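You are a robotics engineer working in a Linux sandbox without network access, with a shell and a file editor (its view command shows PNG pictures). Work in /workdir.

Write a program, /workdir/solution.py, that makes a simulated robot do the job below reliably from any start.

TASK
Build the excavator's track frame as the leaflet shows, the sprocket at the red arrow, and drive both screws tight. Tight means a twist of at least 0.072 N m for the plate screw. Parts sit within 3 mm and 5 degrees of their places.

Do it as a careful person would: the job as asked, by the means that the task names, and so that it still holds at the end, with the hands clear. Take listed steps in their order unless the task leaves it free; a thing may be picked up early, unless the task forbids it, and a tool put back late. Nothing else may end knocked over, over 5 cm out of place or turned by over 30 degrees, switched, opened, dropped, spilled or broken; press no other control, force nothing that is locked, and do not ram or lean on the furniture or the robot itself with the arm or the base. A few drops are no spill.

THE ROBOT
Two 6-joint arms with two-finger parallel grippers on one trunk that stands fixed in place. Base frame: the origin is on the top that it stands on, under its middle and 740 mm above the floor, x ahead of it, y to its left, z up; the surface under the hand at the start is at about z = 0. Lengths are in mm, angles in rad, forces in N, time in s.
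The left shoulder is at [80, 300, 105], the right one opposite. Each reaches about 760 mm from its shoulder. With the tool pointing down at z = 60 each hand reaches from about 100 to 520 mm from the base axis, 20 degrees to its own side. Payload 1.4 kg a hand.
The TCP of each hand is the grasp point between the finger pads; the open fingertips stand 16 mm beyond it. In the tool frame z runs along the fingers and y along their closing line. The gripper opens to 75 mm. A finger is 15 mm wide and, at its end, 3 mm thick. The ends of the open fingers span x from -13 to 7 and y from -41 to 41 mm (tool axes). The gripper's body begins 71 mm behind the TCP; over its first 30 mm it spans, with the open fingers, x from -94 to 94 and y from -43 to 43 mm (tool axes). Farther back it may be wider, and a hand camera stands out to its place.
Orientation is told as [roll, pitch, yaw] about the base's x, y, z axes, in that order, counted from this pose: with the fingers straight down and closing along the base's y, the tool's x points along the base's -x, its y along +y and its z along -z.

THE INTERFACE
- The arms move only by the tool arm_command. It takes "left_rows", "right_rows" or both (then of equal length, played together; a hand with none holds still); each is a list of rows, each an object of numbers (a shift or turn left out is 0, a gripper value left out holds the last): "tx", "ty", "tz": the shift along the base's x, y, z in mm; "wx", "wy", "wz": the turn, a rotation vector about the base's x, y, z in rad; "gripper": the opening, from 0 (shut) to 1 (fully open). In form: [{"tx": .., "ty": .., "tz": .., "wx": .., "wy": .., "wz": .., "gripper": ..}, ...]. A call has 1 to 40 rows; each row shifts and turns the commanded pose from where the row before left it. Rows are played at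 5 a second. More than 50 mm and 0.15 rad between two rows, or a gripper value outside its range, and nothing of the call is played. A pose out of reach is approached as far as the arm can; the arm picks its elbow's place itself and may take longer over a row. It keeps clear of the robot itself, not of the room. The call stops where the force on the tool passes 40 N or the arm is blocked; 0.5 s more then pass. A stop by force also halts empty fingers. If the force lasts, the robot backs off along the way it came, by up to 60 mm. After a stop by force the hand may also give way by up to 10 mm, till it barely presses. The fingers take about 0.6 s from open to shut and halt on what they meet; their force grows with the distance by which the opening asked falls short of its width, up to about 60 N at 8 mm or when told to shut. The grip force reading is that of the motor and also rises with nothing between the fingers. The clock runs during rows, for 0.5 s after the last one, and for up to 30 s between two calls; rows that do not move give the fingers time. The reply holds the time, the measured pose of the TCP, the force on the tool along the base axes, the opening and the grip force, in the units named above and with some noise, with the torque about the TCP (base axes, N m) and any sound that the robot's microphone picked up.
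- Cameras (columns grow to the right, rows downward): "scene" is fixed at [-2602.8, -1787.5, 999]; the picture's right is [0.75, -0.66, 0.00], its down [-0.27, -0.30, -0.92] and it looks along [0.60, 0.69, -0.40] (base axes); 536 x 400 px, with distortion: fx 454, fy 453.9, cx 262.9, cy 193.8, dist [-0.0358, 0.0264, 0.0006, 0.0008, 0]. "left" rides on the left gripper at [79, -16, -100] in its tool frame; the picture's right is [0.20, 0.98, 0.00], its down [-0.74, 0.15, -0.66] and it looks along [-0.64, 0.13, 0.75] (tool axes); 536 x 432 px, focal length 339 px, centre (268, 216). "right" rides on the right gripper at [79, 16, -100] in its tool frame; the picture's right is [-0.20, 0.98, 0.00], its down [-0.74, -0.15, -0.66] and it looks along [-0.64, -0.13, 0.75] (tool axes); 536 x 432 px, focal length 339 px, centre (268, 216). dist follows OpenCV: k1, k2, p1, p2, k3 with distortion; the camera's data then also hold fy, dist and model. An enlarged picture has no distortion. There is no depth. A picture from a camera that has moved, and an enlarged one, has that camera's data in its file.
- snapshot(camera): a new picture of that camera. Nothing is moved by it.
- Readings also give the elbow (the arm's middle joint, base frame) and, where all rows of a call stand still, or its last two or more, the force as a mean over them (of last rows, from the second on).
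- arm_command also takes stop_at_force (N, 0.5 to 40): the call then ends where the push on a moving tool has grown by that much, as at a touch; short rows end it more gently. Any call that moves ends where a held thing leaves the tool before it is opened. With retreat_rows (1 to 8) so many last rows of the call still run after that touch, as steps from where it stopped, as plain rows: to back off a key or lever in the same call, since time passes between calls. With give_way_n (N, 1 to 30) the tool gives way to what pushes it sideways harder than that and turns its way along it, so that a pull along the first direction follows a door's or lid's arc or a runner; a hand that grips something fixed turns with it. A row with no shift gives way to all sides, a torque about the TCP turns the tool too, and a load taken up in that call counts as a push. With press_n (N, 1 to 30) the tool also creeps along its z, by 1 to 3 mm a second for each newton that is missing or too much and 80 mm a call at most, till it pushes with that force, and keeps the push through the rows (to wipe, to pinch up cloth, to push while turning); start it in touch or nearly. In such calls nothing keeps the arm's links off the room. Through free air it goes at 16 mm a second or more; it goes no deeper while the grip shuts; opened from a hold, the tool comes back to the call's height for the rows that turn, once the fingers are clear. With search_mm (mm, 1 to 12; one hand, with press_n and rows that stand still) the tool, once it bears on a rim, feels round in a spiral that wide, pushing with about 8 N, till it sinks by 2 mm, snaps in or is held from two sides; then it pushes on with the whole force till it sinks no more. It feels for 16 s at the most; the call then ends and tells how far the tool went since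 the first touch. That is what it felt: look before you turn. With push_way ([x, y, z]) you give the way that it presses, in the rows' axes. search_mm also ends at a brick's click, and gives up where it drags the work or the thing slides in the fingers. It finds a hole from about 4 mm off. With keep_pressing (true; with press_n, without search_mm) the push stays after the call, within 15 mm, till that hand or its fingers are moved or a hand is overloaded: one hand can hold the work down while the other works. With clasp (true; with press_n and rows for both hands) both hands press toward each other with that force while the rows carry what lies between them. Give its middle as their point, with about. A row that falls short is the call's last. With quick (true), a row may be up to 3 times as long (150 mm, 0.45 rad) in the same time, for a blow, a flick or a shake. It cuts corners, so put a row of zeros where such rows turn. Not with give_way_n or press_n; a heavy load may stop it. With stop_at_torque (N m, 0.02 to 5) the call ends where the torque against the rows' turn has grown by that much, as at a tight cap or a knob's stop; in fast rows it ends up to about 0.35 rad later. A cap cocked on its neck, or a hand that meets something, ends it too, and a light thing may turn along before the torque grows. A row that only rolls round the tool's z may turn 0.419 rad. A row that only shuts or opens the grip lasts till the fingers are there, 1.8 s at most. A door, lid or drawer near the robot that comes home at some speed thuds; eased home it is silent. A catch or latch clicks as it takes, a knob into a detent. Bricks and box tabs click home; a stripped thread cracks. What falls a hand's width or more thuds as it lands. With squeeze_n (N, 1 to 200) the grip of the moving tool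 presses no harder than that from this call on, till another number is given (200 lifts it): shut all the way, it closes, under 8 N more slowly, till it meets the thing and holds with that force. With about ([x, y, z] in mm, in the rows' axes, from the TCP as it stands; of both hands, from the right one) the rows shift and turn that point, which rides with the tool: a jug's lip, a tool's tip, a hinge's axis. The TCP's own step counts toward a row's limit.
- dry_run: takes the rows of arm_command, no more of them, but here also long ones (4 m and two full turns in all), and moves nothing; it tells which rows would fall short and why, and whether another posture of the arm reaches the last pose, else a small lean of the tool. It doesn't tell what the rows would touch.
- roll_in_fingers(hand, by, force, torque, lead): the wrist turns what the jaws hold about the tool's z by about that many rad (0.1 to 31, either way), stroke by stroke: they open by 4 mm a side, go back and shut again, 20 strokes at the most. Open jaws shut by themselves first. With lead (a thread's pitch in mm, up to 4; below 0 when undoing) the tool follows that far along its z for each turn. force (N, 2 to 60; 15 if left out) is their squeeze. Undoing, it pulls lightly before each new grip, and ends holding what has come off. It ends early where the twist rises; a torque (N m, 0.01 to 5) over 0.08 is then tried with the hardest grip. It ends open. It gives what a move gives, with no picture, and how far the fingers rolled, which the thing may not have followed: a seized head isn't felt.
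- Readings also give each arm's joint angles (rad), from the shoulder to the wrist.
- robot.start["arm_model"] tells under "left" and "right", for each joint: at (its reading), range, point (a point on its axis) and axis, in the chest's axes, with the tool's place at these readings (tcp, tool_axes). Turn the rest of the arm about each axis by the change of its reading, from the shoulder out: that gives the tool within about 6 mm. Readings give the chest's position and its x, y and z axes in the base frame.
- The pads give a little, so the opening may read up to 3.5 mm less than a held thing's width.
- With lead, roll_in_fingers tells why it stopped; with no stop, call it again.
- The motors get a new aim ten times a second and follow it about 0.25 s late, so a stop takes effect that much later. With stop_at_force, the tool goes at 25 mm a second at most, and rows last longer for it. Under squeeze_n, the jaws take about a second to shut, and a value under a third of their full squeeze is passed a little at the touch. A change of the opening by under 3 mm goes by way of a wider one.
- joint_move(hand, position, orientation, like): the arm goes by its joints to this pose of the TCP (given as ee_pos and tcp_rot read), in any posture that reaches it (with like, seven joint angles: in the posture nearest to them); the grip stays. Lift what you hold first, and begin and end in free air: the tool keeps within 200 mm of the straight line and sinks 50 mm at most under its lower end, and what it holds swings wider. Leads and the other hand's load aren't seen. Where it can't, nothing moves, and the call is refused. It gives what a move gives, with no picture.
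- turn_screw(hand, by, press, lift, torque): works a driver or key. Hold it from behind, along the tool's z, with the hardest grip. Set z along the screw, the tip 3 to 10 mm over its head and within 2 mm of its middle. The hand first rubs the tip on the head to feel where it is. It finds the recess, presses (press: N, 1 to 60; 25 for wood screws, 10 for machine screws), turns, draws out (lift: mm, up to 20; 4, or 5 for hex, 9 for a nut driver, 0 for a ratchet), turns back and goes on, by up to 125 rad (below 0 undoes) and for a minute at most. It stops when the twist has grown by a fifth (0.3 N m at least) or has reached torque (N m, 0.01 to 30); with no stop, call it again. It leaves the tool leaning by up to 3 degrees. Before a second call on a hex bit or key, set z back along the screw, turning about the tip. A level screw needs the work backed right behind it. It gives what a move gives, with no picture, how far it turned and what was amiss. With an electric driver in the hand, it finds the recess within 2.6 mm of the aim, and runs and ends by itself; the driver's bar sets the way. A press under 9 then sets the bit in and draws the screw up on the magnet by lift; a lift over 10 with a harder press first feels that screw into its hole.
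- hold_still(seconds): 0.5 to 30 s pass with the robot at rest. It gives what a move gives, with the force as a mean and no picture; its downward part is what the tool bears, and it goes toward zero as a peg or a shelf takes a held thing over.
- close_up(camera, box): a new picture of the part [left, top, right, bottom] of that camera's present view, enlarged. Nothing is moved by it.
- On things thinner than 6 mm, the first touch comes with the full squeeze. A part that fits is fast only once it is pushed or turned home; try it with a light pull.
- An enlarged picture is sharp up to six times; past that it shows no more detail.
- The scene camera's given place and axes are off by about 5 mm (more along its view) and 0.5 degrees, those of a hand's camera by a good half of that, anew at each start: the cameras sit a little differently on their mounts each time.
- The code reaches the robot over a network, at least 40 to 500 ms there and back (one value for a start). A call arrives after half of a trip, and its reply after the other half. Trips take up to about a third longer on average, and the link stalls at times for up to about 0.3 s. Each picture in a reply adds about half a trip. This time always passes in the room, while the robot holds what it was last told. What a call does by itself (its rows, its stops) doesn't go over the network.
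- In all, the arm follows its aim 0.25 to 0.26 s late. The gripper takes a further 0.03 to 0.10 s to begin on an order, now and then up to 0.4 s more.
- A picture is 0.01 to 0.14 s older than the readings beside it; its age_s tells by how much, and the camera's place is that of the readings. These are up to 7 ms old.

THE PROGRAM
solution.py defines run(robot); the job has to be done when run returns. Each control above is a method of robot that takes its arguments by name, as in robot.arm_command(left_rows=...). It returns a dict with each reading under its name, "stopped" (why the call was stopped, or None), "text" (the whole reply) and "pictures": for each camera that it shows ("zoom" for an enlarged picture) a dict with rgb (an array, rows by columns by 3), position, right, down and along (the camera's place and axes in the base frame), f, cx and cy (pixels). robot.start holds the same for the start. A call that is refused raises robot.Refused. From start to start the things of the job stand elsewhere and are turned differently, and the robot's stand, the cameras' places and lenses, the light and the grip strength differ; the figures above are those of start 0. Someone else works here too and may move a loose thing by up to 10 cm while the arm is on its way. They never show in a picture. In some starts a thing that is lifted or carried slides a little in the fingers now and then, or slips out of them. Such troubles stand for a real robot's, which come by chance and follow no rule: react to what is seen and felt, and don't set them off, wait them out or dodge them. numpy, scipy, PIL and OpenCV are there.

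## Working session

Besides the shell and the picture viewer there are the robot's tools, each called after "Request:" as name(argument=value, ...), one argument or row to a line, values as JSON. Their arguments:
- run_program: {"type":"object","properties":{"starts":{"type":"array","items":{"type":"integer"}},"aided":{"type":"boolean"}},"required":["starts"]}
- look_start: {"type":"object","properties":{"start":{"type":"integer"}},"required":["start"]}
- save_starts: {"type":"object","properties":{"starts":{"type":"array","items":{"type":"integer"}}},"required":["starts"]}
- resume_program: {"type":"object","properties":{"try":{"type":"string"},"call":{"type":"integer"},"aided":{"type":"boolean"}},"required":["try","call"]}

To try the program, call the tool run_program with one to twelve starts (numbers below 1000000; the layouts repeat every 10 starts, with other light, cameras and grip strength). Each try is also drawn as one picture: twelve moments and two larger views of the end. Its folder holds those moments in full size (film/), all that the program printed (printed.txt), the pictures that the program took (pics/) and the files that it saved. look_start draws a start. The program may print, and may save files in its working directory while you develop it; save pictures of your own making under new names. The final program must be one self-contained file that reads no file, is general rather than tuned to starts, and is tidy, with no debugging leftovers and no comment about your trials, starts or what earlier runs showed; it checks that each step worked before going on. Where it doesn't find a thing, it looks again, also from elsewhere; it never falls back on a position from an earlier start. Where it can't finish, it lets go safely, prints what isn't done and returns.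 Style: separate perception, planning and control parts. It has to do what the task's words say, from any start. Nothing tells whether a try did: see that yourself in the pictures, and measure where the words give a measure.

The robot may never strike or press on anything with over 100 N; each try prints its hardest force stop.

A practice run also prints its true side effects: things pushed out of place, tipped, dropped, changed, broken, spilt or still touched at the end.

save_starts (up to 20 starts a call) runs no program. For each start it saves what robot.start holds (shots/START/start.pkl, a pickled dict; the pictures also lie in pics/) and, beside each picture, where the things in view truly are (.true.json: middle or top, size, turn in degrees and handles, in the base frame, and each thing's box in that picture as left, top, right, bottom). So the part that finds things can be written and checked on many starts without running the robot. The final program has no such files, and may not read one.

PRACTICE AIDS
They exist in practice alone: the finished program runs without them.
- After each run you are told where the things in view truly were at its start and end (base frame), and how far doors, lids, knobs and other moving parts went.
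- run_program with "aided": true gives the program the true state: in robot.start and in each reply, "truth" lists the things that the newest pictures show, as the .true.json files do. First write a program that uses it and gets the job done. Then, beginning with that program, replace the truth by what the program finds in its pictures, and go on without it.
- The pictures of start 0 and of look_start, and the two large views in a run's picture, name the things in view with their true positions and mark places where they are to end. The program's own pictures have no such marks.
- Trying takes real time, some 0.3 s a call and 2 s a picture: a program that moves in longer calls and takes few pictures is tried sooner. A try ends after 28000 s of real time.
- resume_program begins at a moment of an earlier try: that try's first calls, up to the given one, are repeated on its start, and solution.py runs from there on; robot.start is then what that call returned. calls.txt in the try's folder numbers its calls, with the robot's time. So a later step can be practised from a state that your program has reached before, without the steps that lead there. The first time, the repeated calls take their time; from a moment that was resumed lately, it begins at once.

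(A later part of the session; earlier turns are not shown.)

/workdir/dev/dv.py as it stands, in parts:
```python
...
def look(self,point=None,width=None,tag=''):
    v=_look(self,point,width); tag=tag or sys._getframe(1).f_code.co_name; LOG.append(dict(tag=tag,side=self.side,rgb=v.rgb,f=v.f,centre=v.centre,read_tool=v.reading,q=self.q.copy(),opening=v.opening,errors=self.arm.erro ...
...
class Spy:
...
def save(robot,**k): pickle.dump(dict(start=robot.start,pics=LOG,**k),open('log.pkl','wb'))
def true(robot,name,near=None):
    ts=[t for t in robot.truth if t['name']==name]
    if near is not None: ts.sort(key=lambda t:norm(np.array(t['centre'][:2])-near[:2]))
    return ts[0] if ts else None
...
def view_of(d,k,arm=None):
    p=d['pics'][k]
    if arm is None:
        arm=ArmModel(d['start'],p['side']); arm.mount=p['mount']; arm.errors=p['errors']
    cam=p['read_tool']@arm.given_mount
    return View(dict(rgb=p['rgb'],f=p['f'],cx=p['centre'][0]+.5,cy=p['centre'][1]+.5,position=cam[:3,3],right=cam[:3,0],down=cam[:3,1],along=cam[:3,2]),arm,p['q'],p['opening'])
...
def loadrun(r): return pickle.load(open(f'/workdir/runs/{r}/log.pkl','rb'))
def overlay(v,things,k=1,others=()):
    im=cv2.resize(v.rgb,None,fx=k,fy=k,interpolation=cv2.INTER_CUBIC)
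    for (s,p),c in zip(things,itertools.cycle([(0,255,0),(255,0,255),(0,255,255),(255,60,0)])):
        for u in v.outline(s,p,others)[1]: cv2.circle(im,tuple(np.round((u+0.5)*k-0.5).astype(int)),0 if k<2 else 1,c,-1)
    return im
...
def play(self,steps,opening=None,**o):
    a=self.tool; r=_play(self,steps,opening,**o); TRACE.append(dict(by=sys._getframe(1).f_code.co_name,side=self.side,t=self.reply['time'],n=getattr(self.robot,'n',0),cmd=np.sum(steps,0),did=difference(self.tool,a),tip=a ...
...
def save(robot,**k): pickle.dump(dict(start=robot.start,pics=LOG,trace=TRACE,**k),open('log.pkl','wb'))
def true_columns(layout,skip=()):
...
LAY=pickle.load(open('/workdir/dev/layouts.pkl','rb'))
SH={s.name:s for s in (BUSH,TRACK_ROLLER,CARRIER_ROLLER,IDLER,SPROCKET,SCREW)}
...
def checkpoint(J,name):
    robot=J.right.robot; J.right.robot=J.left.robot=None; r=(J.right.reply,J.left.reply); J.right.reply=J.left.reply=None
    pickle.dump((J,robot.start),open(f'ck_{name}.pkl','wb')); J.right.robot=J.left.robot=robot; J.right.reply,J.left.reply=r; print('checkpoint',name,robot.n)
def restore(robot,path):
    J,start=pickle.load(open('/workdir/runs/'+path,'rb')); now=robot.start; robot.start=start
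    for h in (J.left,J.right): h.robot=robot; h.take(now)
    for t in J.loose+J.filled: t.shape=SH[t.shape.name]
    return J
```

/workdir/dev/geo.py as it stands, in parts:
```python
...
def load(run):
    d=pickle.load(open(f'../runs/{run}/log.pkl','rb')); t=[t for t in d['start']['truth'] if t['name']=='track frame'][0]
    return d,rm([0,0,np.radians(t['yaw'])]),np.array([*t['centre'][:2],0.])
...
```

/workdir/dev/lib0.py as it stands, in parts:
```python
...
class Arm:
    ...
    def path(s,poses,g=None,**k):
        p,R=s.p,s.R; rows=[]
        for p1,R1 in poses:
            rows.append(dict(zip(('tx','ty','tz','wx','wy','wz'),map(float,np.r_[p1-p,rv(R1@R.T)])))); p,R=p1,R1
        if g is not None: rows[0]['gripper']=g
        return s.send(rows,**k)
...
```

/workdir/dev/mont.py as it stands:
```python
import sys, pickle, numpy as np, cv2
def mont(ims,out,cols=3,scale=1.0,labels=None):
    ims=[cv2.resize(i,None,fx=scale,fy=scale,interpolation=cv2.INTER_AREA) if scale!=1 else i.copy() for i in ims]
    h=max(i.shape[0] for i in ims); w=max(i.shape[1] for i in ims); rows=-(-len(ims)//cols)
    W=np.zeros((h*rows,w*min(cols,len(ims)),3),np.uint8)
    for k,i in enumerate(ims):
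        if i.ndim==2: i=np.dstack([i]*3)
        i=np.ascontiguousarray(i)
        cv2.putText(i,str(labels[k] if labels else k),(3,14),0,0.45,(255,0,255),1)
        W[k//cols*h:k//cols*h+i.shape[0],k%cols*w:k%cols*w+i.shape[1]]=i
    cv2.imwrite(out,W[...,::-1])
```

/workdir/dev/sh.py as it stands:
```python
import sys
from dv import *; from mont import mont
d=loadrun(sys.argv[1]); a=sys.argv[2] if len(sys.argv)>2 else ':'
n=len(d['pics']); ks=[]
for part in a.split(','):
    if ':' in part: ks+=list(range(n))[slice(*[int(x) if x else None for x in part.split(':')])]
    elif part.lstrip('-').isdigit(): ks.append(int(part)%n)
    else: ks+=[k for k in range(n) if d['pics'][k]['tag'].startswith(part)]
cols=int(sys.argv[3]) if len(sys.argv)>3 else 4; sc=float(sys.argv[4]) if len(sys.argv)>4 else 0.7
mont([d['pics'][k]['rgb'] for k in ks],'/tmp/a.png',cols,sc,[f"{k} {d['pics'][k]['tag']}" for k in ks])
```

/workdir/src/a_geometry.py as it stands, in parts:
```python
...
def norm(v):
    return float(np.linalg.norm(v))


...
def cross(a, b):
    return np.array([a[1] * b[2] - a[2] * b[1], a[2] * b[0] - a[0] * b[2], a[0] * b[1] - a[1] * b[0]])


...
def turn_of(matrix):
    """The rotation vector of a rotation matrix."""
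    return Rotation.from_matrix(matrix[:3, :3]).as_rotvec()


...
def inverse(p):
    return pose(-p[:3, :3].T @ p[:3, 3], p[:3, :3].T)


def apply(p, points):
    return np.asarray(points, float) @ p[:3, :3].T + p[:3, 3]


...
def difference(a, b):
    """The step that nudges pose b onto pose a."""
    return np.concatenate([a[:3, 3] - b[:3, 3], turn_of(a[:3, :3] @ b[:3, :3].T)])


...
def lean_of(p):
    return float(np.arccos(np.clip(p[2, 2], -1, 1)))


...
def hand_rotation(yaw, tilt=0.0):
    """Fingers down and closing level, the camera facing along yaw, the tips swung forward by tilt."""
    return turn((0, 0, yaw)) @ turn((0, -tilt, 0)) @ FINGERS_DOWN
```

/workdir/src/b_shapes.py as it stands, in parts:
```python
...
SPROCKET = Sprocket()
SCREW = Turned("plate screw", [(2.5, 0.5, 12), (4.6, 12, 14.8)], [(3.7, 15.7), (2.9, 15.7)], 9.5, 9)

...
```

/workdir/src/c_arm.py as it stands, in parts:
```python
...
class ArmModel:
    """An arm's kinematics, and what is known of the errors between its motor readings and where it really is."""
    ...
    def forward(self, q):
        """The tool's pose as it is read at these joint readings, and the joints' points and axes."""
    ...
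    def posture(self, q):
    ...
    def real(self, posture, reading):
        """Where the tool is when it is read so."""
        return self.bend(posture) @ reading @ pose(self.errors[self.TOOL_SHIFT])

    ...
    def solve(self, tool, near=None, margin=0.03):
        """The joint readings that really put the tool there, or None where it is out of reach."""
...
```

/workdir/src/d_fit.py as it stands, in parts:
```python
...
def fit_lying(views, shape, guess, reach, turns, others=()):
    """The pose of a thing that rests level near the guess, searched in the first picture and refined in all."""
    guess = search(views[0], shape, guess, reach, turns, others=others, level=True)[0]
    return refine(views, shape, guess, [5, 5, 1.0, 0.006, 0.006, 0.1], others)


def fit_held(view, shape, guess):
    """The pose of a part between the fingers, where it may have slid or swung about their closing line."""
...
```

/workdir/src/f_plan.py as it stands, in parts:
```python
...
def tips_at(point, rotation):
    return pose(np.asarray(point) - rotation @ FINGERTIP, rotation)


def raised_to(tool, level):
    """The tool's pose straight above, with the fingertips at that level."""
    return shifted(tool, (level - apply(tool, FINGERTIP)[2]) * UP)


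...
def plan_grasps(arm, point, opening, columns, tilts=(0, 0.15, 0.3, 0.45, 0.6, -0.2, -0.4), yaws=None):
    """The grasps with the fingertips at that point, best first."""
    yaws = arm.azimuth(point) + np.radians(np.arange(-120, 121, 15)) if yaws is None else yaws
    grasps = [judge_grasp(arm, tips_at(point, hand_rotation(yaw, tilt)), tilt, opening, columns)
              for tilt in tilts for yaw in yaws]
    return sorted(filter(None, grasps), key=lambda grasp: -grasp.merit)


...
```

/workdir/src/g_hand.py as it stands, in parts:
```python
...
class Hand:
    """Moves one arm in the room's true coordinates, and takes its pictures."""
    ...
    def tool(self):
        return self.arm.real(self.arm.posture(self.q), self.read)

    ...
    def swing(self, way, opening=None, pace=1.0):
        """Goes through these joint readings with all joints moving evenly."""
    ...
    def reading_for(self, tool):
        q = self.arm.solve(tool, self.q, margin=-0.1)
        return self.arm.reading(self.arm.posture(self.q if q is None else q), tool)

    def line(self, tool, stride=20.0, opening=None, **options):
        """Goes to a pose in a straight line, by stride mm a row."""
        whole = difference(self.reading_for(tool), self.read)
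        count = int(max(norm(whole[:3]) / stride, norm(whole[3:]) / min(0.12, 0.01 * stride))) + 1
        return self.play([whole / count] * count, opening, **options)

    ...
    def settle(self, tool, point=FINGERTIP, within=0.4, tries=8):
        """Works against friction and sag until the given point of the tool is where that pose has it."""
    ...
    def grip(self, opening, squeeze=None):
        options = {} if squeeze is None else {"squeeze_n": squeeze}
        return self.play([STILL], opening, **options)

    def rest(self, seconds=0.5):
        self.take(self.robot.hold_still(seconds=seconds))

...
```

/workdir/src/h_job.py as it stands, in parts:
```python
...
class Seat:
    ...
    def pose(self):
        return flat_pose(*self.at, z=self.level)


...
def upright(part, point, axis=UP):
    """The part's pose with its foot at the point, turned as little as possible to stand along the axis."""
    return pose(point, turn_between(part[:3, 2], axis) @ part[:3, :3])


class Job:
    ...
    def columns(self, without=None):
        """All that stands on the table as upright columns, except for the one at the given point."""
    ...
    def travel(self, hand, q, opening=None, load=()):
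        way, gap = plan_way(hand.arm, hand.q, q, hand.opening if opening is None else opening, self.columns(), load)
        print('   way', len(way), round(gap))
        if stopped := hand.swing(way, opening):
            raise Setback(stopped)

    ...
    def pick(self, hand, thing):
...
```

```bash
cd /workdir/dev; python sh.py 018_start20 : 4 0.7;  cat > t8.py <<'E'
from dv import *
import sys
d=loadrun(sys.argv[1])
for t in d['trace'][int(sys.argv[2]):]:
    print(t['by'],t['t'],t['n'],'cmd',t['cmd'][:3],'tip',t['tip'],t['F'],t['op'])
E
python t8.py 018_start20 -14
```

```text
settle 556.5 32 cmd [-0.08  0.26 -0.58] tip [ 265.53 -147.9    44.39] [ 1.1 -0.9  1.5] 7.8
settle 557.4 33 cmd [ 0.22 -0.4  -0.04] tip [ 265.57 -148.14   44.32] [3.1 1.  1.5] 7.8
settle 558.3 34 cmd [ 0.22 -0.28  0.02] tip [ 265.47 -148.13   44.31] [3.  1.  0.1] 7.8
settle 559.2 35 cmd [ 0.28 -0.28  0.02] tip [ 265.47 -148.13   44.31] [3.3 1.1 0.3] 7.8
settle 560.1 36 cmd [ 0.28 -0.28  0.02] tip [ 266.27 -148.81   43.29] [1.8 3.2 0.9] 7.8
settle 561.0 37 cmd [-0.14  0.14  0.68] tip [ 266.48 -148.68   43.7 ] [ 2.6  2.7 -1.3] 7.8
settle 561.9 38 cmd [-0.26  0.08  0.44] tip [ 267.25 -148.75   44.52] [-2.  -1.3 -2.1] 7.8
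lower 562.8 39 cmd [-0.71  0.25 -1.5 ] tip [ 265.62 -148.1    43.15] [2.7 1.4 0.4] 7.8
lower 563.7 40 cmd [ 0.41 -0.24 -1.5 ] tip [ 265.69 -149.27   42.42] [-2.  -1.3 -0.2] 7.8
lower 564.6 41 cmd [ 0.34  0.53 -1.5 ] tip [ 266.31 -148.72   41.53] [-0.9  0.2  1.4] 7.8
lower 565.5 42 cmd [-0.08  0.11 -1.5 ] tip [ 266.52 -149.02   40.64] [ 0.2  3.2 10.5] 7.8
lower 566.4 43 cmd [-0.22  0.32 -1.5 ] tip [ 266.53 -149.11   40.6 ] [ 0.1  2.4 11.5] 7.8
lower 567.3 44 cmd [-0.22  0.46 -1.5 ] tip [ 266.11 -148.73   40.11] [ 1.7  1.1 17.1] 7.8
lower 568.3 45 cmd [0.   0.   2.49] tip [ 266.13 -148.35   40.49] [-4.4 -1.9  9.9] 7.8
```

View /tmp/a.png

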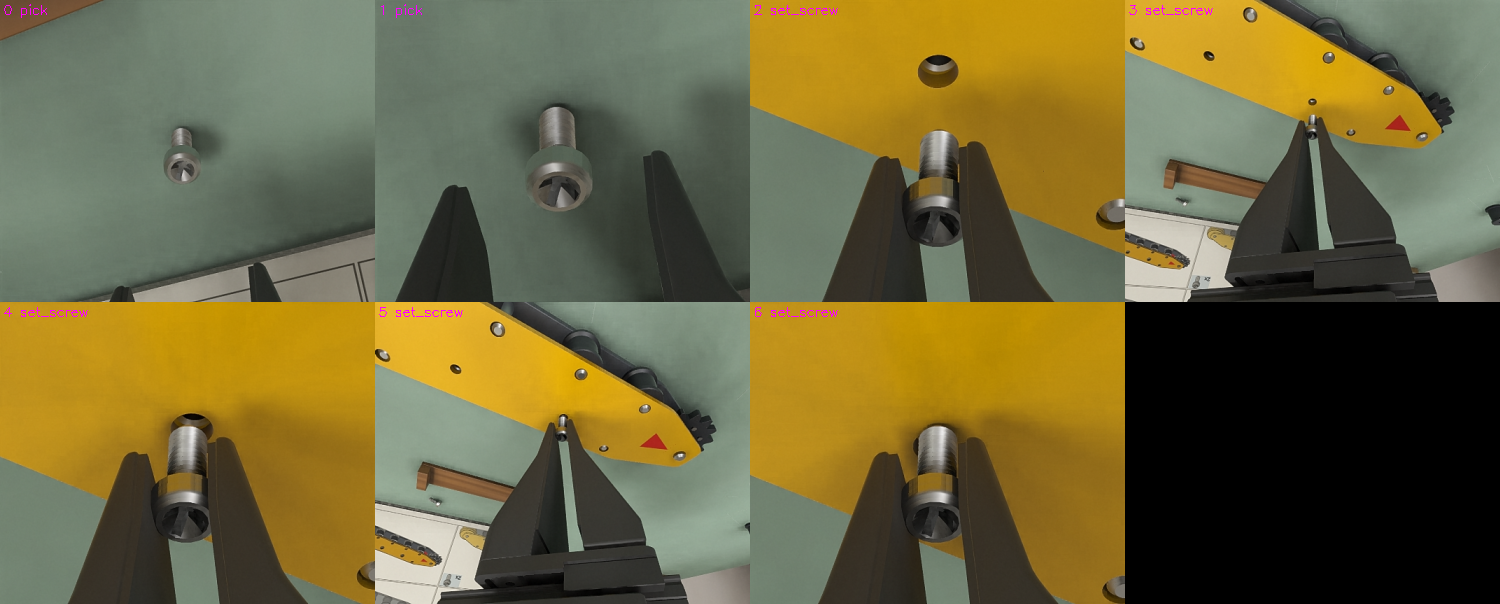

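```bash
cd /workdir; cat > solution.py <<'E'
import sys; sys.path.insert(0,'/workdir/dev')
from dv import *
def run(robot):
    robot=Spy(robot); J=restore(robot,'018_start20/ck_screw.pkl'); H=J.right
    def rep(tag):
        H.look(apply(H.tool@J.held,UP*3),40); print(tag,apply(inverse(J.plate),apply(H.tool,J.held[:3,3]))-(*POSTS[0],0),H.force,H.reply['right_torque'],H.opening,true(robot,'plate screw',J.plate[:3,3]))
    try:
        H.play([STILL]*2,press_n=6,search_mm=2.5,push_way=[0,0,-1]); rep('search')
        checkpoint(J,'in')
        H.rest(); rep('rest')
        H.grip(16); rep('open')
    finally: save(robot)
E
```

```text
(no output)
```

Request:
resume_program(
  try="018_start20",
  call=527,
  aided=true,
)

```text
start 20: the program ran to its end; ended at 589 s after 6 calls; force stops 0; side effects: none; picture: runs/019_start20/film.png
truly, at the start (base frame, mm): track frame middle [248.0, -177.0, 18.0], turned -95.0 degrees; idler wheel middle [312.0, -535.0, 10.0], turned -172.0 degrees; side plate middle [435.0, -186.0, 16.0], turned -93.0 degrees; plate screw middle [510.0, -309.0, 8.0], turned 112.0 degrees; plate screw middle [495.0, -361.0, 8.0], turned 136.0 degrees; screw block middle [430.0, -395.0, 10.0], turned -90.0 degrees; plate rest middle [435.0, -186.0, 7.0], turned -93.0 degrees; track frame leaflet middle [638.0, -263.0, 133.0], turned -92.0 degrees; electric cross screwdriver middle [470.0, -529.0, 159.0], turned -93.0 degrees; electric cross screwdriver shaft middle [470.0, -529.0, 55.0], turned to -0.0 degrees (shut 0.0, open 360.0); tool block middle [468.0, -571.0, 35.0], turned -93.0 degrees; box of track bolts middle [700.0, 283.0, 29.0], turned -89.0 degrees; cross screwdriver middle [466.0, -612.0,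 101.0], turned -93.0 degrees; box of shims middle [708.0, 147.0, 25.0], turned -88.0 degrees
truly, at the end (base frame, mm): track frame middle [248.0, -177.0, 18.0], turned -95.0 degrees; drive sprocket middle [258.0, -55.0, 18.0], turned -3.0 degrees; idler wheel middle [235.0, -298.0, 18.0], turned -113.0 degrees; track roller middle [356.0, 198.0, 12.0], turned 156.0 degrees; track roller middle [233.0, -107.0, 17.0], turned 3.0 degrees; track roller middle [229.0, -153.0, 17.0], turned -80.0 degrees; side plate middle [248.0, -178.0, 31.0], turned -95.0 degrees; plate screw middle [498.0, -229.0, 4.0], turned -10.0 degrees; plate screw middle [265.0, -147.0, 36.0], turned 153.0 degrees; plate rest middle [434.0, -186.0, 7.0], turned -93.0 degrees; screw block middle [430.0, -395.0, 10.0], turned -90.0 degrees; box of track bolts middle [700.0, 283.0, 29.0], turned -89.0 degrees; box of shims middle [708.0, 147.0, 25.0], turned -88.0 degrees; track frame leaflet middle [638.0, -263.0, 133.0], turned -92.0 degrees; electric cross screwdriver middle [470.0, -529.0, 159.0], turned -93.0 degrees
truly, parts that move: electric cross screwdriver shaft turns from 0 (shut) to 360 (open) degrees: -0 at the start, -0 to -0 on the way, -0 at the end
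  ! right 585.2 None ['the right tool went since the first touch: [0.4, -0.4, 0.0]']
search [ 1.38 -0.08  1.85] [-3.5 -2.1  6.4] [0.06, -0.05, 0.03] 7.8 {'name': 'plate screw', 'centre': [258.0, -150.0, 41.0], 'size': [9.0, 9.0, 16.0], 'yaw': 179.0, 'tilt': 2, 'foot_top_z': [33.0, 49.0]}
checkpoint in 2
rest [1.41 0.03 1.85] [-2.  -2.   6.6] [0.1, -0.02, 0.05] 7.8 {'name': 'plate screw', 'centre': [258.0, -150.0, 41.0], 'size': [9.0, 9.0, 16.0], 'yaw': 179.0, 'tilt': 2, 'foot_top_z': [33.0, 49.0]}
open [1.96 0.11 0.63] [-0.5 -0.4  1.4] [0.0, 0.03, 0.0] 15.9 {'name': 'plate screw', 'centre': [265.0, -147.0, 36.0], 'size': [9.0, 9.0, 16.0], 'yaw': 153.0, 'tilt': 68, 'foot_top_z': [27.0, 45.0]}
```

```bash
cd /workdir/dev; python sh.py 019_start20 : 3 0.9; cat > t9.py <<'E'
from dv import *
from mont import mont
d=loadrun('018_start20'); J,_=pickle.load(open('/workdir/runs/018_start20/ck_screw.pkl','rb'))
ims=[]
for k in (2,4,6):
    v=view_of(d,k); 
    f=fit_held(v,SCREW,v.tool@J.held); 
    print(k,f.share,apply(inverse(J.plate),f.pose[:3,3])-(*POSTS[0],0))
    ims.append(overlay(v,[(SCREW,f.pose),(PLATE,J.plate)],2)[150:700,250:850])
mont(ims,'/tmp/b.png',3,0.85)
E
python t9.py
```

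```text
2 0.8428571428571429 [ 0.3   0.97 18.69]
4 0.8428571428571429 [ 0.75 -0.36  6.41]
6 0.8169014084507042 [ 0.29 -0.66  1.79]
```

View /tmp/a.png

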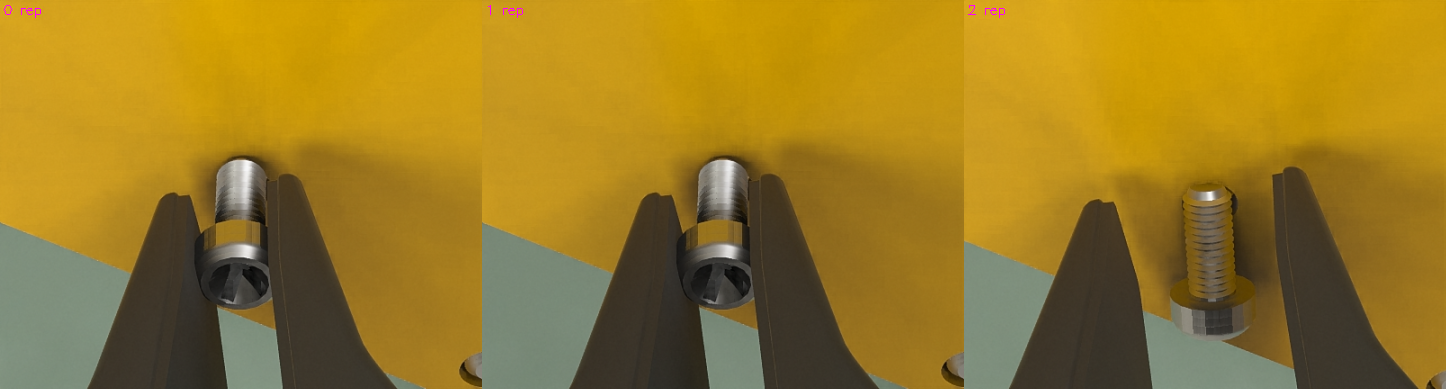

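View /tmp/b.png

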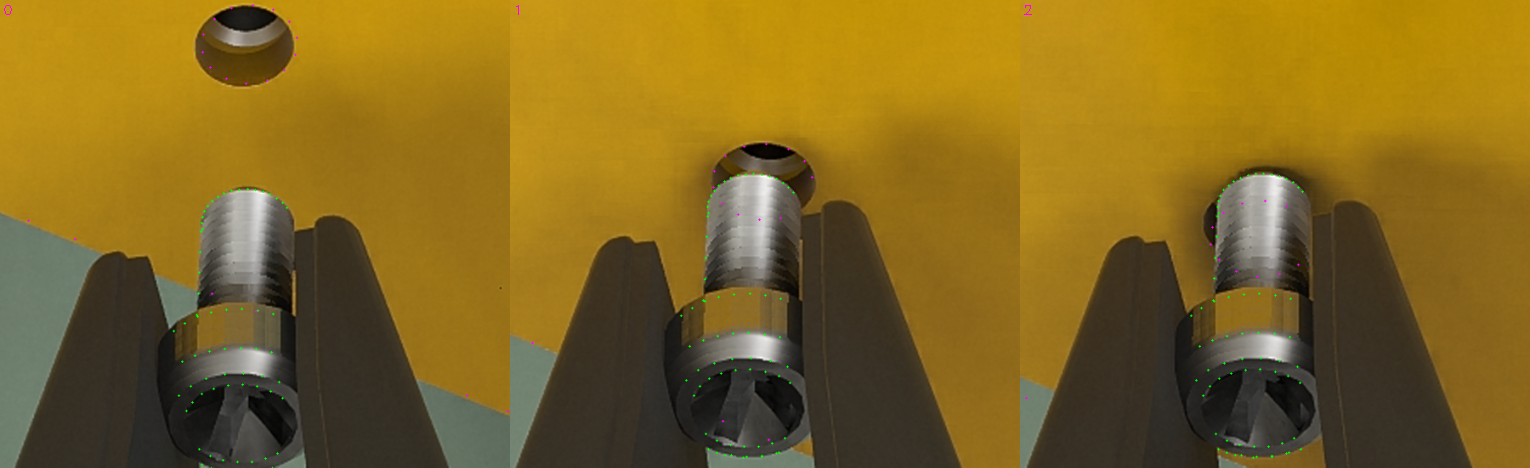

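```bash
cd /workdir; cat > solution.py <<'E'
import sys; sys.path.insert(0,'/workdir/dev')
from dv import *
def run(robot):
    robot=Spy(robot); H=Hand(robot,'right'); arm=H.arm; rng=np.random.default_rng(0); out=[]
    try:
        q=arm.solve(tips_at((260,-150,90),hand_rotation(0.5,0.1))); H.swing([q],0); H.rest()
        def jrows(dqs):
            q=H.q; P=[arm.forward(q+dq)[0] for dq in [np.zeros(6)]+list(dqs)]
            return [difference(b,a) for a,b in zip(P,P[1:])]
        def jac():
            T,pts,ax=arm.forward(H.q); tip=apply(T,FINGERTIP)
            return np.vstack([np.cross(ax,tip-pts).T,ax.T])
        def now(): return np.r_[apply(H.read,FINGERTIP),turn_of(H.read[:3,:3]@R0.T)]
        R0=H.read[:3,:3].copy(); J0=jac(); x0=now(); lever=np.linalg.norm(J0[:3],axis=0); print(lever)
        # sweeps of all joints together
        cmd=np.zeros(6); step=0.5/np.maximum(lever,100)
        for d in [1]*12+[-1]*16+[1]*12:
            H.play(jrows([d*step])); cmd+=d*step; out.append((cmd.copy(),np.linalg.solve(J0,now()-x0)))
            print('sweep',round(cmd[0]/step[0]*0.5,1),out[-1][1]/step*0.5)
        for name,shape in dict(back4=[4,4,2,0],back6=[6,6,4,2,1,0],dither=[4,4,-3,-3,2,2,-1.3,-1.3,0.6,0.6,0]).items():
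            res=[]
            for k in range(12):
                goal=np.r_[x0[:3]+rng.uniform(-1,1,3),0,0,0]
                dq=np.linalg.solve(J0,goal-now())
                H.play(jrows([dq+a*2*step for a in shape])); res.append((now()-goal)[:3])
            print(name,np.round(res,1).tolist(),np.std(res[1:],0))
    finally: save(robot,out=out)
E
```

```text
(no output)
```

Request:
run_program(
  starts=[20],
  aided=true,
)

```text
start 20: the program ran to its end; ended at 116 s after 78 calls; force stops 0; side effects: none; picture: runs/020_start20/film.png
truly, at the start (base frame, mm): track frame middle [248.0, -177.0, 18.0], turned -95.0 degrees; idler wheel middle [312.0, -535.0, 10.0], turned -172.0 degrees; side plate middle [435.0, -186.0, 16.0], turned -93.0 degrees; plate screw middle [510.0, -309.0, 8.0], turned 112.0 degrees; plate screw middle [495.0, -361.0, 8.0], turned 136.0 degrees; screw block middle [430.0, -395.0, 10.0], turned -90.0 degrees; plate rest middle [435.0, -186.0, 7.0], turned -93.0 degrees; track frame leaflet middle [638.0, -263.0, 133.0], turned -92.0 degrees; electric cross screwdriver middle [470.0, -529.0, 159.0], turned -93.0 degrees; electric cross screwdriver shaft middle [470.0, -529.0, 55.0], turned to -0.0 degrees (shut 0.0, open 360.0); tool block middle [468.0, -571.0, 35.0], turned -93.0 degrees; box of track bolts middle [700.0, 283.0, 29.0], turned -89.0 degrees; cross screwdriver middle [466.0, -612.0, 101.0], turned -93.0 degrees; box of shims middle [708.0, 147.0, 25.0], turned -88.0 degrees
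truly, at the end (base frame, mm): track frame middle [248.0, -177.0, 18.0], turned -95.0 degrees; axle bush middle [339.0, -205.0, 12.0], turned -176.0 degrees; axle bush middle [353.0, -136.0, 12.0], turned -30.0 degrees; drive sprocket middle [347.0, -49.0, 10.0], turned -14.0 degrees; idler wheel middle [312.0, -535.0, 10.0], turned -172.0 degrees; side plate middle [435.0, -186.0, 16.0], turned -93.0 degrees; plate screw middle [510.0, -309.0, 8.0], turned 112.0 degrees; plate rest middle [435.0, -186.0, 7.0], turned -93.0 degrees; screw block middle [430.0, -395.0, 10.0], turned -90.0 degrees; box of track bolts middle [700.0, 283.0, 29.0], turned -89.0 degrees; box of shims middle [708.0, 147.0, 25.0], turned -88.0 degrees; track frame leaflet middle [638.0, -263.0, 133.0], turned -92.0 degrees; electric cross screwdriver middle [470.0, -529.0, 159.0], turned -93.0 degrees
truly, parts that move: electric cross screwdriver shaft turns from 0 (shut) to 360 (open) degrees: -0 at the start, -0 to -0 on the way, -0 at the end
2.33  43.98]
sweep 0.5 [ 0.04  0.83  0.02  0.6  -0.04  0.42]
sweep 1.0 [1.68 0.55 0.66 0.17 1.44 1.26]
sweep 1.5 [1.84 0.86 1.44 0.38 1.81 1.73]
sweep 2.0 [2.36 1.16 3.28 0.27 1.76 2.13]
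sweep 2.5 [2.51 2.33 3.66 0.25 1.71 2.6 ]
sweep 3.0 [4.24 4.07 2.81 1.99 2.94 3.68]
sweep 3.5 [4.4  3.93 4.97 1.8  3.8  3.94]
sweep 4.0 [5.14 3.34 6.92 1.73 4.55 4.32]
sweep 4.5 [5.   3.76 6.66 2.48 4.48 4.46]
sweep 5.0 [5.27 4.46 6.51 2.66 4.86 4.97]
sweep 5.5 [6.33 5.91 5.92 4.01 5.86 5.67]
sweep 6.0 [6.32 6.6  5.65 4.25 6.03 6.06]
sweep 5.5 [7.   5.05 8.08 3.48 6.28 5.93]
sweep 5.0 [6.98 4.93 7.8  3.32 6.36 6.12]
sweep 4.5 [6.87 4.03 7.25 2.29 6.01 5.98]
sweep 4.0 [5.46 4.35 5.54 2.31 5.62 5.53]
sweep 3.5 [5.32 3.9  4.7  2.3  5.26 4.98]
sweep 3.0 [5.26 4.33 3.25 2.07 5.31 4.86]
sweep 2.5 [4.8  3.06 4.1  1.78 4.95 4.38]
sweep 2.0 [4.53 2.83 3.09 1.94 4.76 3.98]
sweep 1.5 [3.02 1.62 2.93 1.36 3.5  3.19]
sweep 1.0 [2.61 1.45 2.42 1.38 3.44 2.63]
sweep 0.5 [1.74 0.76 1.02 1.11 2.2  1.99]
sweep 0.0 [0.77 0.74 0.15 1.17 1.8  1.6 ]
sweep -0.5 [ 1.75 -1.46  1.64 -0.54  2.01  1.28]
sweep -1.0 [ 0.17 -0.94 -0.65 -0.39  1.15  0.36]
sweep -1.5 [-0.01 -1.37  0.5  -1.8   0.96 -0.12]
sweep -2.0 [-0.88 -2.98  1.22 -2.55 -0.28 -0.67]
sweep -1.5 [-0.26 -2.34  0.87 -2.43  0.09 -0.42]
sweep -1.0 [ 0.8  -1.57  1.27 -1.94  0.49 -0.49]
sweep -0.5 [ 0.39 -2.19  2.92 -2.74  0.18 -0.36]
sweep 0.0 [ 2.07 -0.96  3.3  -2.97  1.02  0.71]
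sweep 0.5 [ 1.77 -0.65  3.92 -1.39  1.05  0.9 ]
sweep 1.0 [ 1.9   0.52  3.41 -0.73  1.37  1.35]
sweep 1.5 [2.71 0.65 2.99 0.28 1.79 1.97]
sweep 2.0 [3.35 1.28 4.5  0.3  1.73 2.43]
sweep 2.5 [3.72 2.05 3.56 1.15 1.73 2.88]
sweep 3.0 [4.87 1.87 5.59 1.09 4.03 3.92]
sweep 3.5 [5.63 2.06 6.04 1.21 4.83 4.51]
sweep 4.0 [5.56 2.59 7.7  1.31 5.05 4.68]
back4 [[-1.0, -0.6, -2.1], [0.6, -1.0, 0.7], [-0.3, 0.1, 0.0], [-0.4, 0.3, 0.1], [0.6, 0.1, 1.2], [-1.1, -0.7, -1.5], [1.9, 1.3, 0.7], [1.1, -0.3, 1.7], [-1.0, -2.3, -1.2], [0.2, 1.3, 0.5], [-1.0, 1.0, 0.2], [-0.3, 0.3, -0.6]] [0.91 1.02 0.93]
back6 [[1.9, 0.1, 1.0], [-1.7, -0.4, -0.1], [1.8, 0.5, 0.5], [-0.5, -0.7, -0.3], [-0.7, -1.3, -1.6], [0.9, 0.1, 0.9], [-0.5, 0.5, 0.8], [-0.9, 0.3, 0.5], [-0.2, 0.3, -1.5], [1.4, -0.1, 1.9], [-0.4, 0.2, -2.0], [0.3, -0.6, 2.1]] [0.98 0.54 1.3 ]
dither [[0.2, 1.2, -0.3], [-0.2, 0.4, 0.7], [0.9, -1.0, -1.6], [-0.7, 0.2, 0.9], [0.5, -0.5, -0.5], [0.7, -0.1, 0.0], [0.0, -0.3, 0.4], [-0.4, 0.6, 0.8], [-0.3, 0.2, -0.3], [1.6, 0.1, 1.6], [-0.9, -0.8, -2.5], [1.1, -0.7, 1.8]] [0.76 0.5  1.26]
```

```bash
cd /workdir/dev; head -3 ../runs/020_start20/printed.txt; cat > t9.py <<'E'
from dv import *
d=loadrun('020_start20'); T=d['trace']; arm=ArmModel(d['start'],'right')
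q0=T[0]['q']
for t,(cmd,_) in zip(T[1:],d['out']):
    print(np.round(cmd*1000,1),np.round((t['q']-q0)*1000), np.round(t['tip']-T[0]['tip'],1), t['F'])
E
python t9.py
```

```text
[252.4  232.62 363.46 260.   182.33  43.98]
sweep 0.5 [ 0.04  0.83  0.02  0.6  -0.04  0.42]
sweep 1.0 [1.68 0.55 0.66 0.17 1.44 1.26]
[2.  2.1 1.4 1.9 2.7 5. ] [0. 2. 2. 0. 2. 3.] [-0.7 -0.2 -0.9] [-3.2 -1.7 -1.2]
[ 4.   4.3  2.8  3.8  5.5 10. ] [ 7.  2.  3.  0.  9. 12.] [-1.   0.2 -1.1] [ 0.1 -1.1  1.1]
[ 5.9  6.4  4.1  5.8  8.2 15. ] [ 7.  3.  5.  0. 11. 14.] [-1.6 -0.3 -1.9] [ 0.7 -1.1  0.3]
[ 7.9  8.6  5.5  7.7 11.  20. ] [11.  5. 10.  0. 11. 21.] [-3.1 -0.5 -3.4] [1.2 0.1 1.1]
[ 9.9 10.7  6.9  9.6 13.7 25. ] [11. 10. 10.  0. 11. 24.] [-3.6 -0.3 -4.8] [0.9 1.2 2. ]
[11.9 12.9  8.3 11.5 16.5 30. ] [18. 17.  9.  7. 18. 35.] [-5.  -0.2 -5.9] [-1.  -2.7 -1.3]
[13.9 15.   9.6 13.5 19.2 35. ] [19. 16. 16.  6. 23. 40.] [-5.8 -1.5 -7.1] [2.6 0.5 1.6]
[15.8 17.2 11.  15.4 21.9 40. ] [19. 16. 19.  6. 25. 42.] [-7.  -2.1 -7.8] [4.2 1.8 0.1]
[17.8 19.3 12.4 17.3 24.7 45. ] [19. 17. 19.  9. 25. 45.] [-7.5 -2.5 -8. ] [-2.2 -2.5 -0.7]
[19.8 21.5 13.8 19.2 27.4 50. ] [19. 21. 19.  9. 25. 47.] [-7.6 -2.4 -8.6] [-0.6 -1.1  0.7]
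[21.8 23.6 15.1 21.2 30.2 55. ] [26. 28. 17. 14. 32. 56.] [-8.6 -2.7 -9.6] [-1.2 -3.5 -0.8]
[23.8 25.8 16.5 23.1 32.9 60. ] [25. 29. 17. 14. 32. 59.] [ -8.6  -2.7 -10.1] [-0.2 -0.9  1.5]
[21.8 23.6 15.1 21.2 30.2 55. ] [26. 22. 24. 11. 33. 59.] [ -9.7  -3.  -10.2] [3.6 2.4 1.8]
[19.8 21.5 13.8 19.2 27.4 50. ] [26. 22. 21. 13. 33. 59.] [-9.3 -2.8 -9.9] [-1.4 -0.8 -2.1]
[17.8 19.3 12.4 17.3 24.7 45. ] [26. 19. 21.  7. 32. 59.] [-8.2 -1.8 -8.7] [2.6 2.3 1.5]
[15.8 17.2 11.  15.4 21.9 40. ] [23. 19. 16.  9. 30. 54.] [-6.5 -2.  -7.9] [-4.6 -1.8 -2.6]
[13.9 15.   9.6 13.5 19.2 35. ] [23. 17. 14.  7. 28. 49.] [-6.  -1.7 -6.9] [ 2.4  2.6 -0.4]
[11.9 12.9  8.3 11.5 16.5 30. ] [21. 19. 10.  7. 30. 49.] [-4.8 -1.1 -6.5] [-3.1 -1.1 -2.2]
[ 9.9 10.7  6.9  9.6 13.7 25. ] [19. 14. 10.  7. 28. 42.] [-4.9 -1.5 -5.7] [2.3 2.4 0.7]
[ 7.9  8.6  5.5  7.7 11.  20. ] [19. 12.  9.  7. 26. 38.] [-4.3 -1.4 -4.9] [ 0.6  1.2 -2.5]
[ 5.9  6.4  4.1  5.8  8.2 15. ] [12.  7.  9.  4. 19. 29.] [-3.4 -1.4 -3.6] [ 1.1  1.6 -1.3]
[ 4.   4.3  2.8  3.8  5.5 10. ] [11.  7.  7.  4. 19. 24.] [-2.7 -1.7 -3.1] [-0.1  0.8 -1.7]
[2.  2.1 1.4 1.9 2.7 5. ] [ 7.  2.  3.  2. 13. 19.] [-1.7 -0.8 -1.5] [1.4 2.4 0.2]
[ 0.  0.  0.  0.  0. -0.] [ 5.  3.  2.  2. 13. 15.] [-0.8 -1.1 -0.9] [-1.   1.  -2.1]
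[-2.  -2.1 -1.4 -1.9 -2.7 -5. ] [ 7. -5.  5. -3. 13. 12.] [-0.7 -0.2  0.2] [-0.6 -0.1 -0.3]
[ -4.   -4.3  -2.8  -3.8  -5.5 -10. ] [ 2. -5.  2. -3.  9.  3.] [ 1.2 -0.2  1.2] [-1.9 -0.8 -1.5]
[ -5.9  -6.4  -4.1  -5.8  -8.2 -15. ] [ 0. -5.  2. -7.  6. -2.] [ 1.8 -0.1  0.8] [1.  0.9 0.7]
[ -7.9  -8.6  -5.5  -7.7 -11.  -20. ] [ -3. -14.   5. -12.  -1.  -9.] [1.9 0.2 1.9] [3.1 2.6 1.4]
[ -5.9  -6.4  -4.1  -5.8  -8.2 -15. ] [ -2. -12.   5. -12.   0.  -7.] [1.8 0.5 1.5] [-1.1  0.5  1.5]
[ -4.   -4.3  -2.8  -3.8  -5.5 -10. ] [  4.  -9.   7. -10.   4.  -6.] [0.7 0.5 0.5] [-2.5 -2.1 -1.7]
[-2.  -2.1 -1.4 -1.9 -2.7 -5. ] [  4.  -9.   9. -12.   4.  -2.] [0.4 0.3 0. ] [1.2 0.8 2. ]
[ 0.  0.  0. -0.  0. -0.] [  9.  -5.   9. -12.   6.   7.] [-0.4  1.3 -1.5] [3.  0.2 2.1]
[2.  2.1 1.4 1.9 2.7 5. ] [ 9. -4. 12. -7.  7.  8.] [-1.9 -0.1 -2.1] [-2.9 -2.8 -1.3]
[ 4.   4.3  2.8  3.8  5.5 10. ] [ 9.  2. 10. -3.  9. 14.] [-2.1 -0.3 -2.9] [1.6 1.  1.8]
[ 5.9  6.4  4.1  5.8  8.2 15. ] [11.  3.  9.  0. 11. 19.] [-3.1 -0.1 -2.7] [-1.9 -3.2 -1.3]
[ 7.9  8.6  5.5  7.7 11.  20. ] [14.  5. 14. -1. 11. 24.] [-4.5 -0.1 -4.3] [1.2 0.2 2. ]
[ 9.9 10.7  6.9  9.6 13.7 25. ] [16.  9. 10.  4. 11. 29.] [-5.   0.3 -4.4] [2.2 1.7 1.3]
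[11.9 12.9  8.3 11.5 16.5 30. ] [19.  9. 16.  4. 21. 38.] [-5.7 -1.1 -5.5] [3.1 1.6 1.4]
[13.9 15.   9.6 13.5 19.2 35. ] [23.  9. 17.  4. 25. 43.] [-6.2 -1.2 -6. ] [ 1.7 -1.3  2.4]
[15.8 17.2 11.  15.4 21.9 40. ] [21. 10. 23.  4. 26. 45.] [-7.2 -2.2 -7.6] [-2.9 -2.3 -2.2]
```

```bash
cd /workdir/dev; cat > t9.py <<'E'
from dv import *
d=loadrun('020_start20'); T=d['trace']; arm=ArmModel(d['start'],'right')
Q=np.array([t['q'] for t in T]); g=np.radians(0.1)
print(np.round(((Q/g+0.5)%1-0.5).std(0),2))
S=np.round(Q/g)*g
for X in (Q,S):
    R=np.array([difference(arm.real(arm.posture(q),arm.forward(q)[0]),t['tool']) for q,t in zip(X,T)]); print(R.mean(0),R.std(0)*[1,1,1,1000,1000,1000])
E
python t9.py
```

```text
[0.15 0.18 0.16 0.15 0.17 0.16]
[ 0.09  0.   -0.09 -0.   -0.   -0.  ] [0.26 0.21 0.2  1.01 0.99 1.1 ]
[ 0.07 -0.   -0.07  0.   -0.   -0.  ] [0.23 0.2  0.19 0.95 0.94 1.02]
```

```bash
cd /workdir; cat > solution.py <<'E'
import sys; sys.path.insert(0,'/workdir/dev')
from dv import *
def run(robot):
    robot=Spy(robot); J=restore(robot,'014_start20/ck_plate.pkl'); hand=H=J.right; self=J
    try:
        J.fixed=true_columns([t for t in LAY[0] if t['name'] not in SH and t['name']!='side plate'])
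        thing=min((t for t in J.loose if t.shape is SCREW),key=lambda t:t.pose[1,3]); thing.pose[0,3]+=6
        held,tilt=J.pick(H,thing); post=np.array(POSTS[0],float)
        point = apply(self.plate, (*post, SCREW.grip_level))
        grasp = plan_grasps(hand.arm, point, 18, self.columns(point), (tilt,))[0]
        self.travel(hand, hand.arm.solve(raised_to(grasp.tool, TRAVEL_LEVEL)))
        tool = grasp.tool
        def aim(level,aside=(0,0)):
            return upright(tool @ held, apply(self.plate, (*(post+aside), level)), UP) @ inverse(held)
        def foot(): return apply(inverse(self.plate),apply(H.tool,held[:3,3]))-(*post,4)
        def measure(touching):
            nonlocal held
            close = hand.look(apply(hand.tool @ held, UP * 3), 40)
            fit = fit_held(close, SCREW, close.tool @ held)
            pl = fit_lying([hand.look(), close], PLATE, self.plate, 5, np.radians([-1.5, 0, 1.5]), [(SCREW, fit.pose)]); self.plate=pl.pose
            if touching:
                eye,f=apply(inverse(self.plate),[close.eye,fit.pose[:3,3]]); k=(4-eye[2])/(f[2]-eye[2]); print('   scale',k)
                fit.pose[:3,3]=apply(self.plate,eye+k*(f-eye))
            held = inverse(close.tool) @ fit.pose
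            print('  measured',touching,round(fit.share,2),round(pl.share,2),self.plate[:3,3],foot(),'lean',np.degrees(lean_of(fit.pose)),true(robot,'plate screw',J.plate[:3,3]))
        aside=np.array([0,-6.])
        H.line(aim(4+8,aside),8); H.settle(aim(4+8,aside),held[:3,3],1.0); measure(False)
        H.line(aim(4+3,aside),8)
        for k in range(12):
            H.play([np.r_[0,0,-1,0,0,0]]); print('  touch',foot(),H.force)
            if H.force[2]>6: break
        measure(True)
        H.play([np.r_[0,0,2.5,0,0,0]]); print('  up',foot(),H.force)
        H.line(aim(4+1.5),3); H.settle(aim(4+1.2),held[:3,3],0.5); print('  over',foot(),H.force)
        for k in range(25):
            step=0.6*difference(H.reading_for(aim(4)),H.read); step[2]=-0.8 if H.force[2]<5 else (0.5 if H.force[2]>11 else 0)
            H.play([step]); print('  feel',step[:3],foot(),H.force)
            if foot()[2]<-2: break
            if k%6==5: measure(H.force[2]>4)
        for k in range(8):
            step=0.4*difference(H.reading_for(aim(4)),H.read); step[2]=-1
            H.play([step]); print('  sink',step[:3],foot(),H.force)
            if H.force[2]>8: break
        J.held=held; H.look(apply(hand.tool @ held, UP * 6), 40); print(true(robot,'plate screw',J.plate[:3,3]))
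        checkpoint(J,'screw')
    finally: save(robot)
E
```

```text
(no output)
```

Request:
resume_program(
  try="017_start20",
  call=481,
  aided=true,
)

```text
start 20: the program ran to its end; ended at 599 s after 83 calls; force stops 0; side effects: tf screw2 is still touched; picture: runs/021_start20/film.png
truly, at the start (base frame, mm): track frame middle [248.0, -177.0, 18.0], turned -95.0 degrees; idler wheel middle [312.0, -535.0, 10.0], turned -172.0 degrees; side plate middle [435.0, -186.0, 16.0], turned -93.0 degrees; plate screw middle [510.0, -309.0, 8.0], turned 112.0 degrees; plate screw middle [495.0, -361.0, 8.0], turned 136.0 degrees; screw block middle [430.0, -395.0, 10.0], turned -90.0 degrees; plate rest middle [435.0, -186.0, 7.0], turned -93.0 degrees; track frame leaflet middle [638.0, -263.0, 133.0], turned -92.0 degrees; electric cross screwdriver middle [470.0, -529.0, 159.0], turned -93.0 degrees; electric cross screwdriver shaft middle [470.0, -529.0, 55.0], turned to -0.0 degrees (shut 0.0, open 360.0); tool block middle [468.0, -571.0, 35.0], turned -93.0 degrees; box of track bolts middle [700.0, 283.0, 29.0], turned -89.0 degrees; cross screwdriver middle [466.0, -612.0, 101.0], turned -93.0 degrees; box of shims middle [708.0, 147.0, 25.0], turned -88.0 degrees
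truly, at the end (base frame, mm): track frame middle [248.0, -177.0, 18.0], turned -95.0 degrees; drive sprocket middle [258.0, -55.0, 18.0], turned -3.0 degrees; idler wheel middle [235.0, -298.0, 18.0], turned -113.0 degrees; track roller middle [356.0, 198.0, 12.0], turned 156.0 degrees; track roller middle [234.0, -107.0, 17.0], turned 3.0 degrees; track roller middle [230.0, -153.0, 17.0], turned -80.0 degrees; side plate middle [249.0, -177.0, 31.0], turned -95.0 degrees; plate screw middle [498.0, -229.0, 4.0], turned -10.0 degrees; plate screw middle [261.0, -148.0, 34.0], turned 179.0 degrees; plate rest middle [434.0, -186.0, 7.0], turned -93.0 degrees; screw block middle [430.0, -395.0, 10.0], turned -90.0 degrees; box of track bolts middle [700.0, 283.0, 29.0], turned -89.0 degrees; box of shims middle [708.0, 147.0, 25.0], turned -88.0 degrees; track frame leaflet middle [638.0, -263.0, 133.0], turned -92.0 degrees; electric cross screwdriver middle [470.0, -529.0, 159.0], turned -93.0 degrees
truly, parts that move: electric cross screwdriver shaft turns from 0 (shut) to 360 (open) degrees: -0 at the start, -0 to -0 on the way, -0 at the end
9  0.59] [0.  1.3 0.8]
  feel [ 0.41  0.39 -0.8 ] [ 0.66 -0.56  0.28] [-2.1 -1.6  1.5]
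  feel [ 0.35  0.33 -0.8 ] [ 0.72 -0.67  0.2 ] [3.5 3.4 7.4]
  feel [0.41 0.39 0.  ] [ 0.82 -0.56  0.1 ] [2.2 1.1 7.2]
  feel [0.35 0.45 0.  ] [ 0.82 -0.56  0.1 ] [1.4 2.9 7.2]
   scale 1.0037099652131243
  measured True 0.76 0.93 [ 255.07 -178.12   28.69] [ 1.52 -1.48  0.  ] lean 1.0679746917717163 {'name': 'plate screw', 'centre': [259.0, -150.0, 41.0], 'size': [9.0, 9.0, 16.0], 'yaw': 179.0, 'tilt': 0, 'foot_top_z': [33.0, 49.0]}
  feel [0.75 0.68 0.  ] [ 0.25 -1.73  0.12] [-0.7 -1.5  7.4]
  feel [ 0.88 -0.06  0.  ] [ 0.5  -1.26 -0.01] [-1.2 -0.9  5.9]
  feel [0.7  0.18 0.  ] [ 0.69 -0.91  0.21] [2.3 1.9 5.1]
  feel [0.52 0.36 0.  ] [ 0.38 -1.27  0.05] [1.3 1.6 7.4]
  feel [0.76 0.18 0.  ] [ 0.34 -1.05  0.15] [-1.4 -1.1  3.8]
  feel [ 0.64  0.18 -0.8 ] [ 0.22 -1.09  0.02] [-3.6 -2.   4.7]
   scale 1.002005357774898
  measured True 0.74 0.93 [ 255.29 -177.29   28.94] [ 1.44 -1.4  -0.  ] lean 0.39891467667927655 {'name': 'plate screw', 'centre': [259.0, -150.0, 41.0], 'size': [9.0, 9.0, 16.0], 'yaw': 179.0, 'tilt': 1, 'foot_top_z': [33.0, 49.0]}
  feel [ 0.81  0.76 -0.8 ] [ 1.61 -0.95 -0.6 ] [-4.9 -2.   9.8]
  feel [0.54 0.87 0.  ] [ 0.78 -1.36 -0.49] [ 1.5  0.5 11.8]
  feel [0.78 0.33 0.5 ] [ 0.51 -1.28 -0.6 ] [-2.9 -2.9  9.8]
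  feel [0.72 0.15 0.  ] [ 0.76 -0.95 -0.58] [-0.9 -1.6 11.5]
  feel [0.54 0.33 0.5 ] [ 0.85 -0.7  -0.47] [ 1.1  0.  11.5]
  feel [0.42 0.39 0.5 ] [ 0.29 -0.89 -0.25] [-1.3 -1.7  8.1]
   scale 1.0012186856997052
  measured True 0.78 0.93 [ 254.93 -176.87   28.91] [ 0.94 -0.89 -0.04] lean 0.20021590280286222 {'name': 'plate screw', 'centre': [260.0, -149.0, 41.0], 'size': [9.0, 9.0, 16.0], 'yaw': 180.0, 'tilt': 1, 'foot_top_z': [33.0, 49.0]}
  feel [0.58 0.49 0.  ] [-1.12  1.97 -2.42] [-4.1 -2.  -0.4]
  sink [-0.78 -0.37 -1.  ] [-0.72  2.32 -2.9 ] [-2.6 -0.4  2.5]
  sink [-0.9  -0.21 -1.  ] [-1.07  2.15 -3.88] [2.7 1.7 4.4]
  sink [-0.82 -0.33 -1.  ] [-1.18  1.92 -4.08] [1.  1.1 5.5]
  sink [-0.74 -0.41 -1.  ] [-0.84  2.04 -4.35] [-2.8 -2.7  5.8]
  sink [-0.74 -0.25 -1.  ] [-0.96  2.01 -4.36] [-3.  -2.4  7. ]
  sink [-0.74 -0.29 -1.  ] [-0.22  1.29 -7.03] [-1.3 -1.4  2.9]
  sink [-0.42 -0.05 -1.  ] [-0.2   1.07 -7.11] [-1.3 -1.5  3.1]
  sink [-0.42 -0.09 -1.  ] [ 0.01  1.19 -7.21] [0.1 0.1 6.8]
{'name': 'plate screw', 'centre': [261.0, -148.0, 34.0], 'size': [9.0, 9.0, 16.0], 'yaw': 179.0, 'tilt': 0, 'foot_top_z': [26.0, 42.0]}
checkpoint screw 83
```

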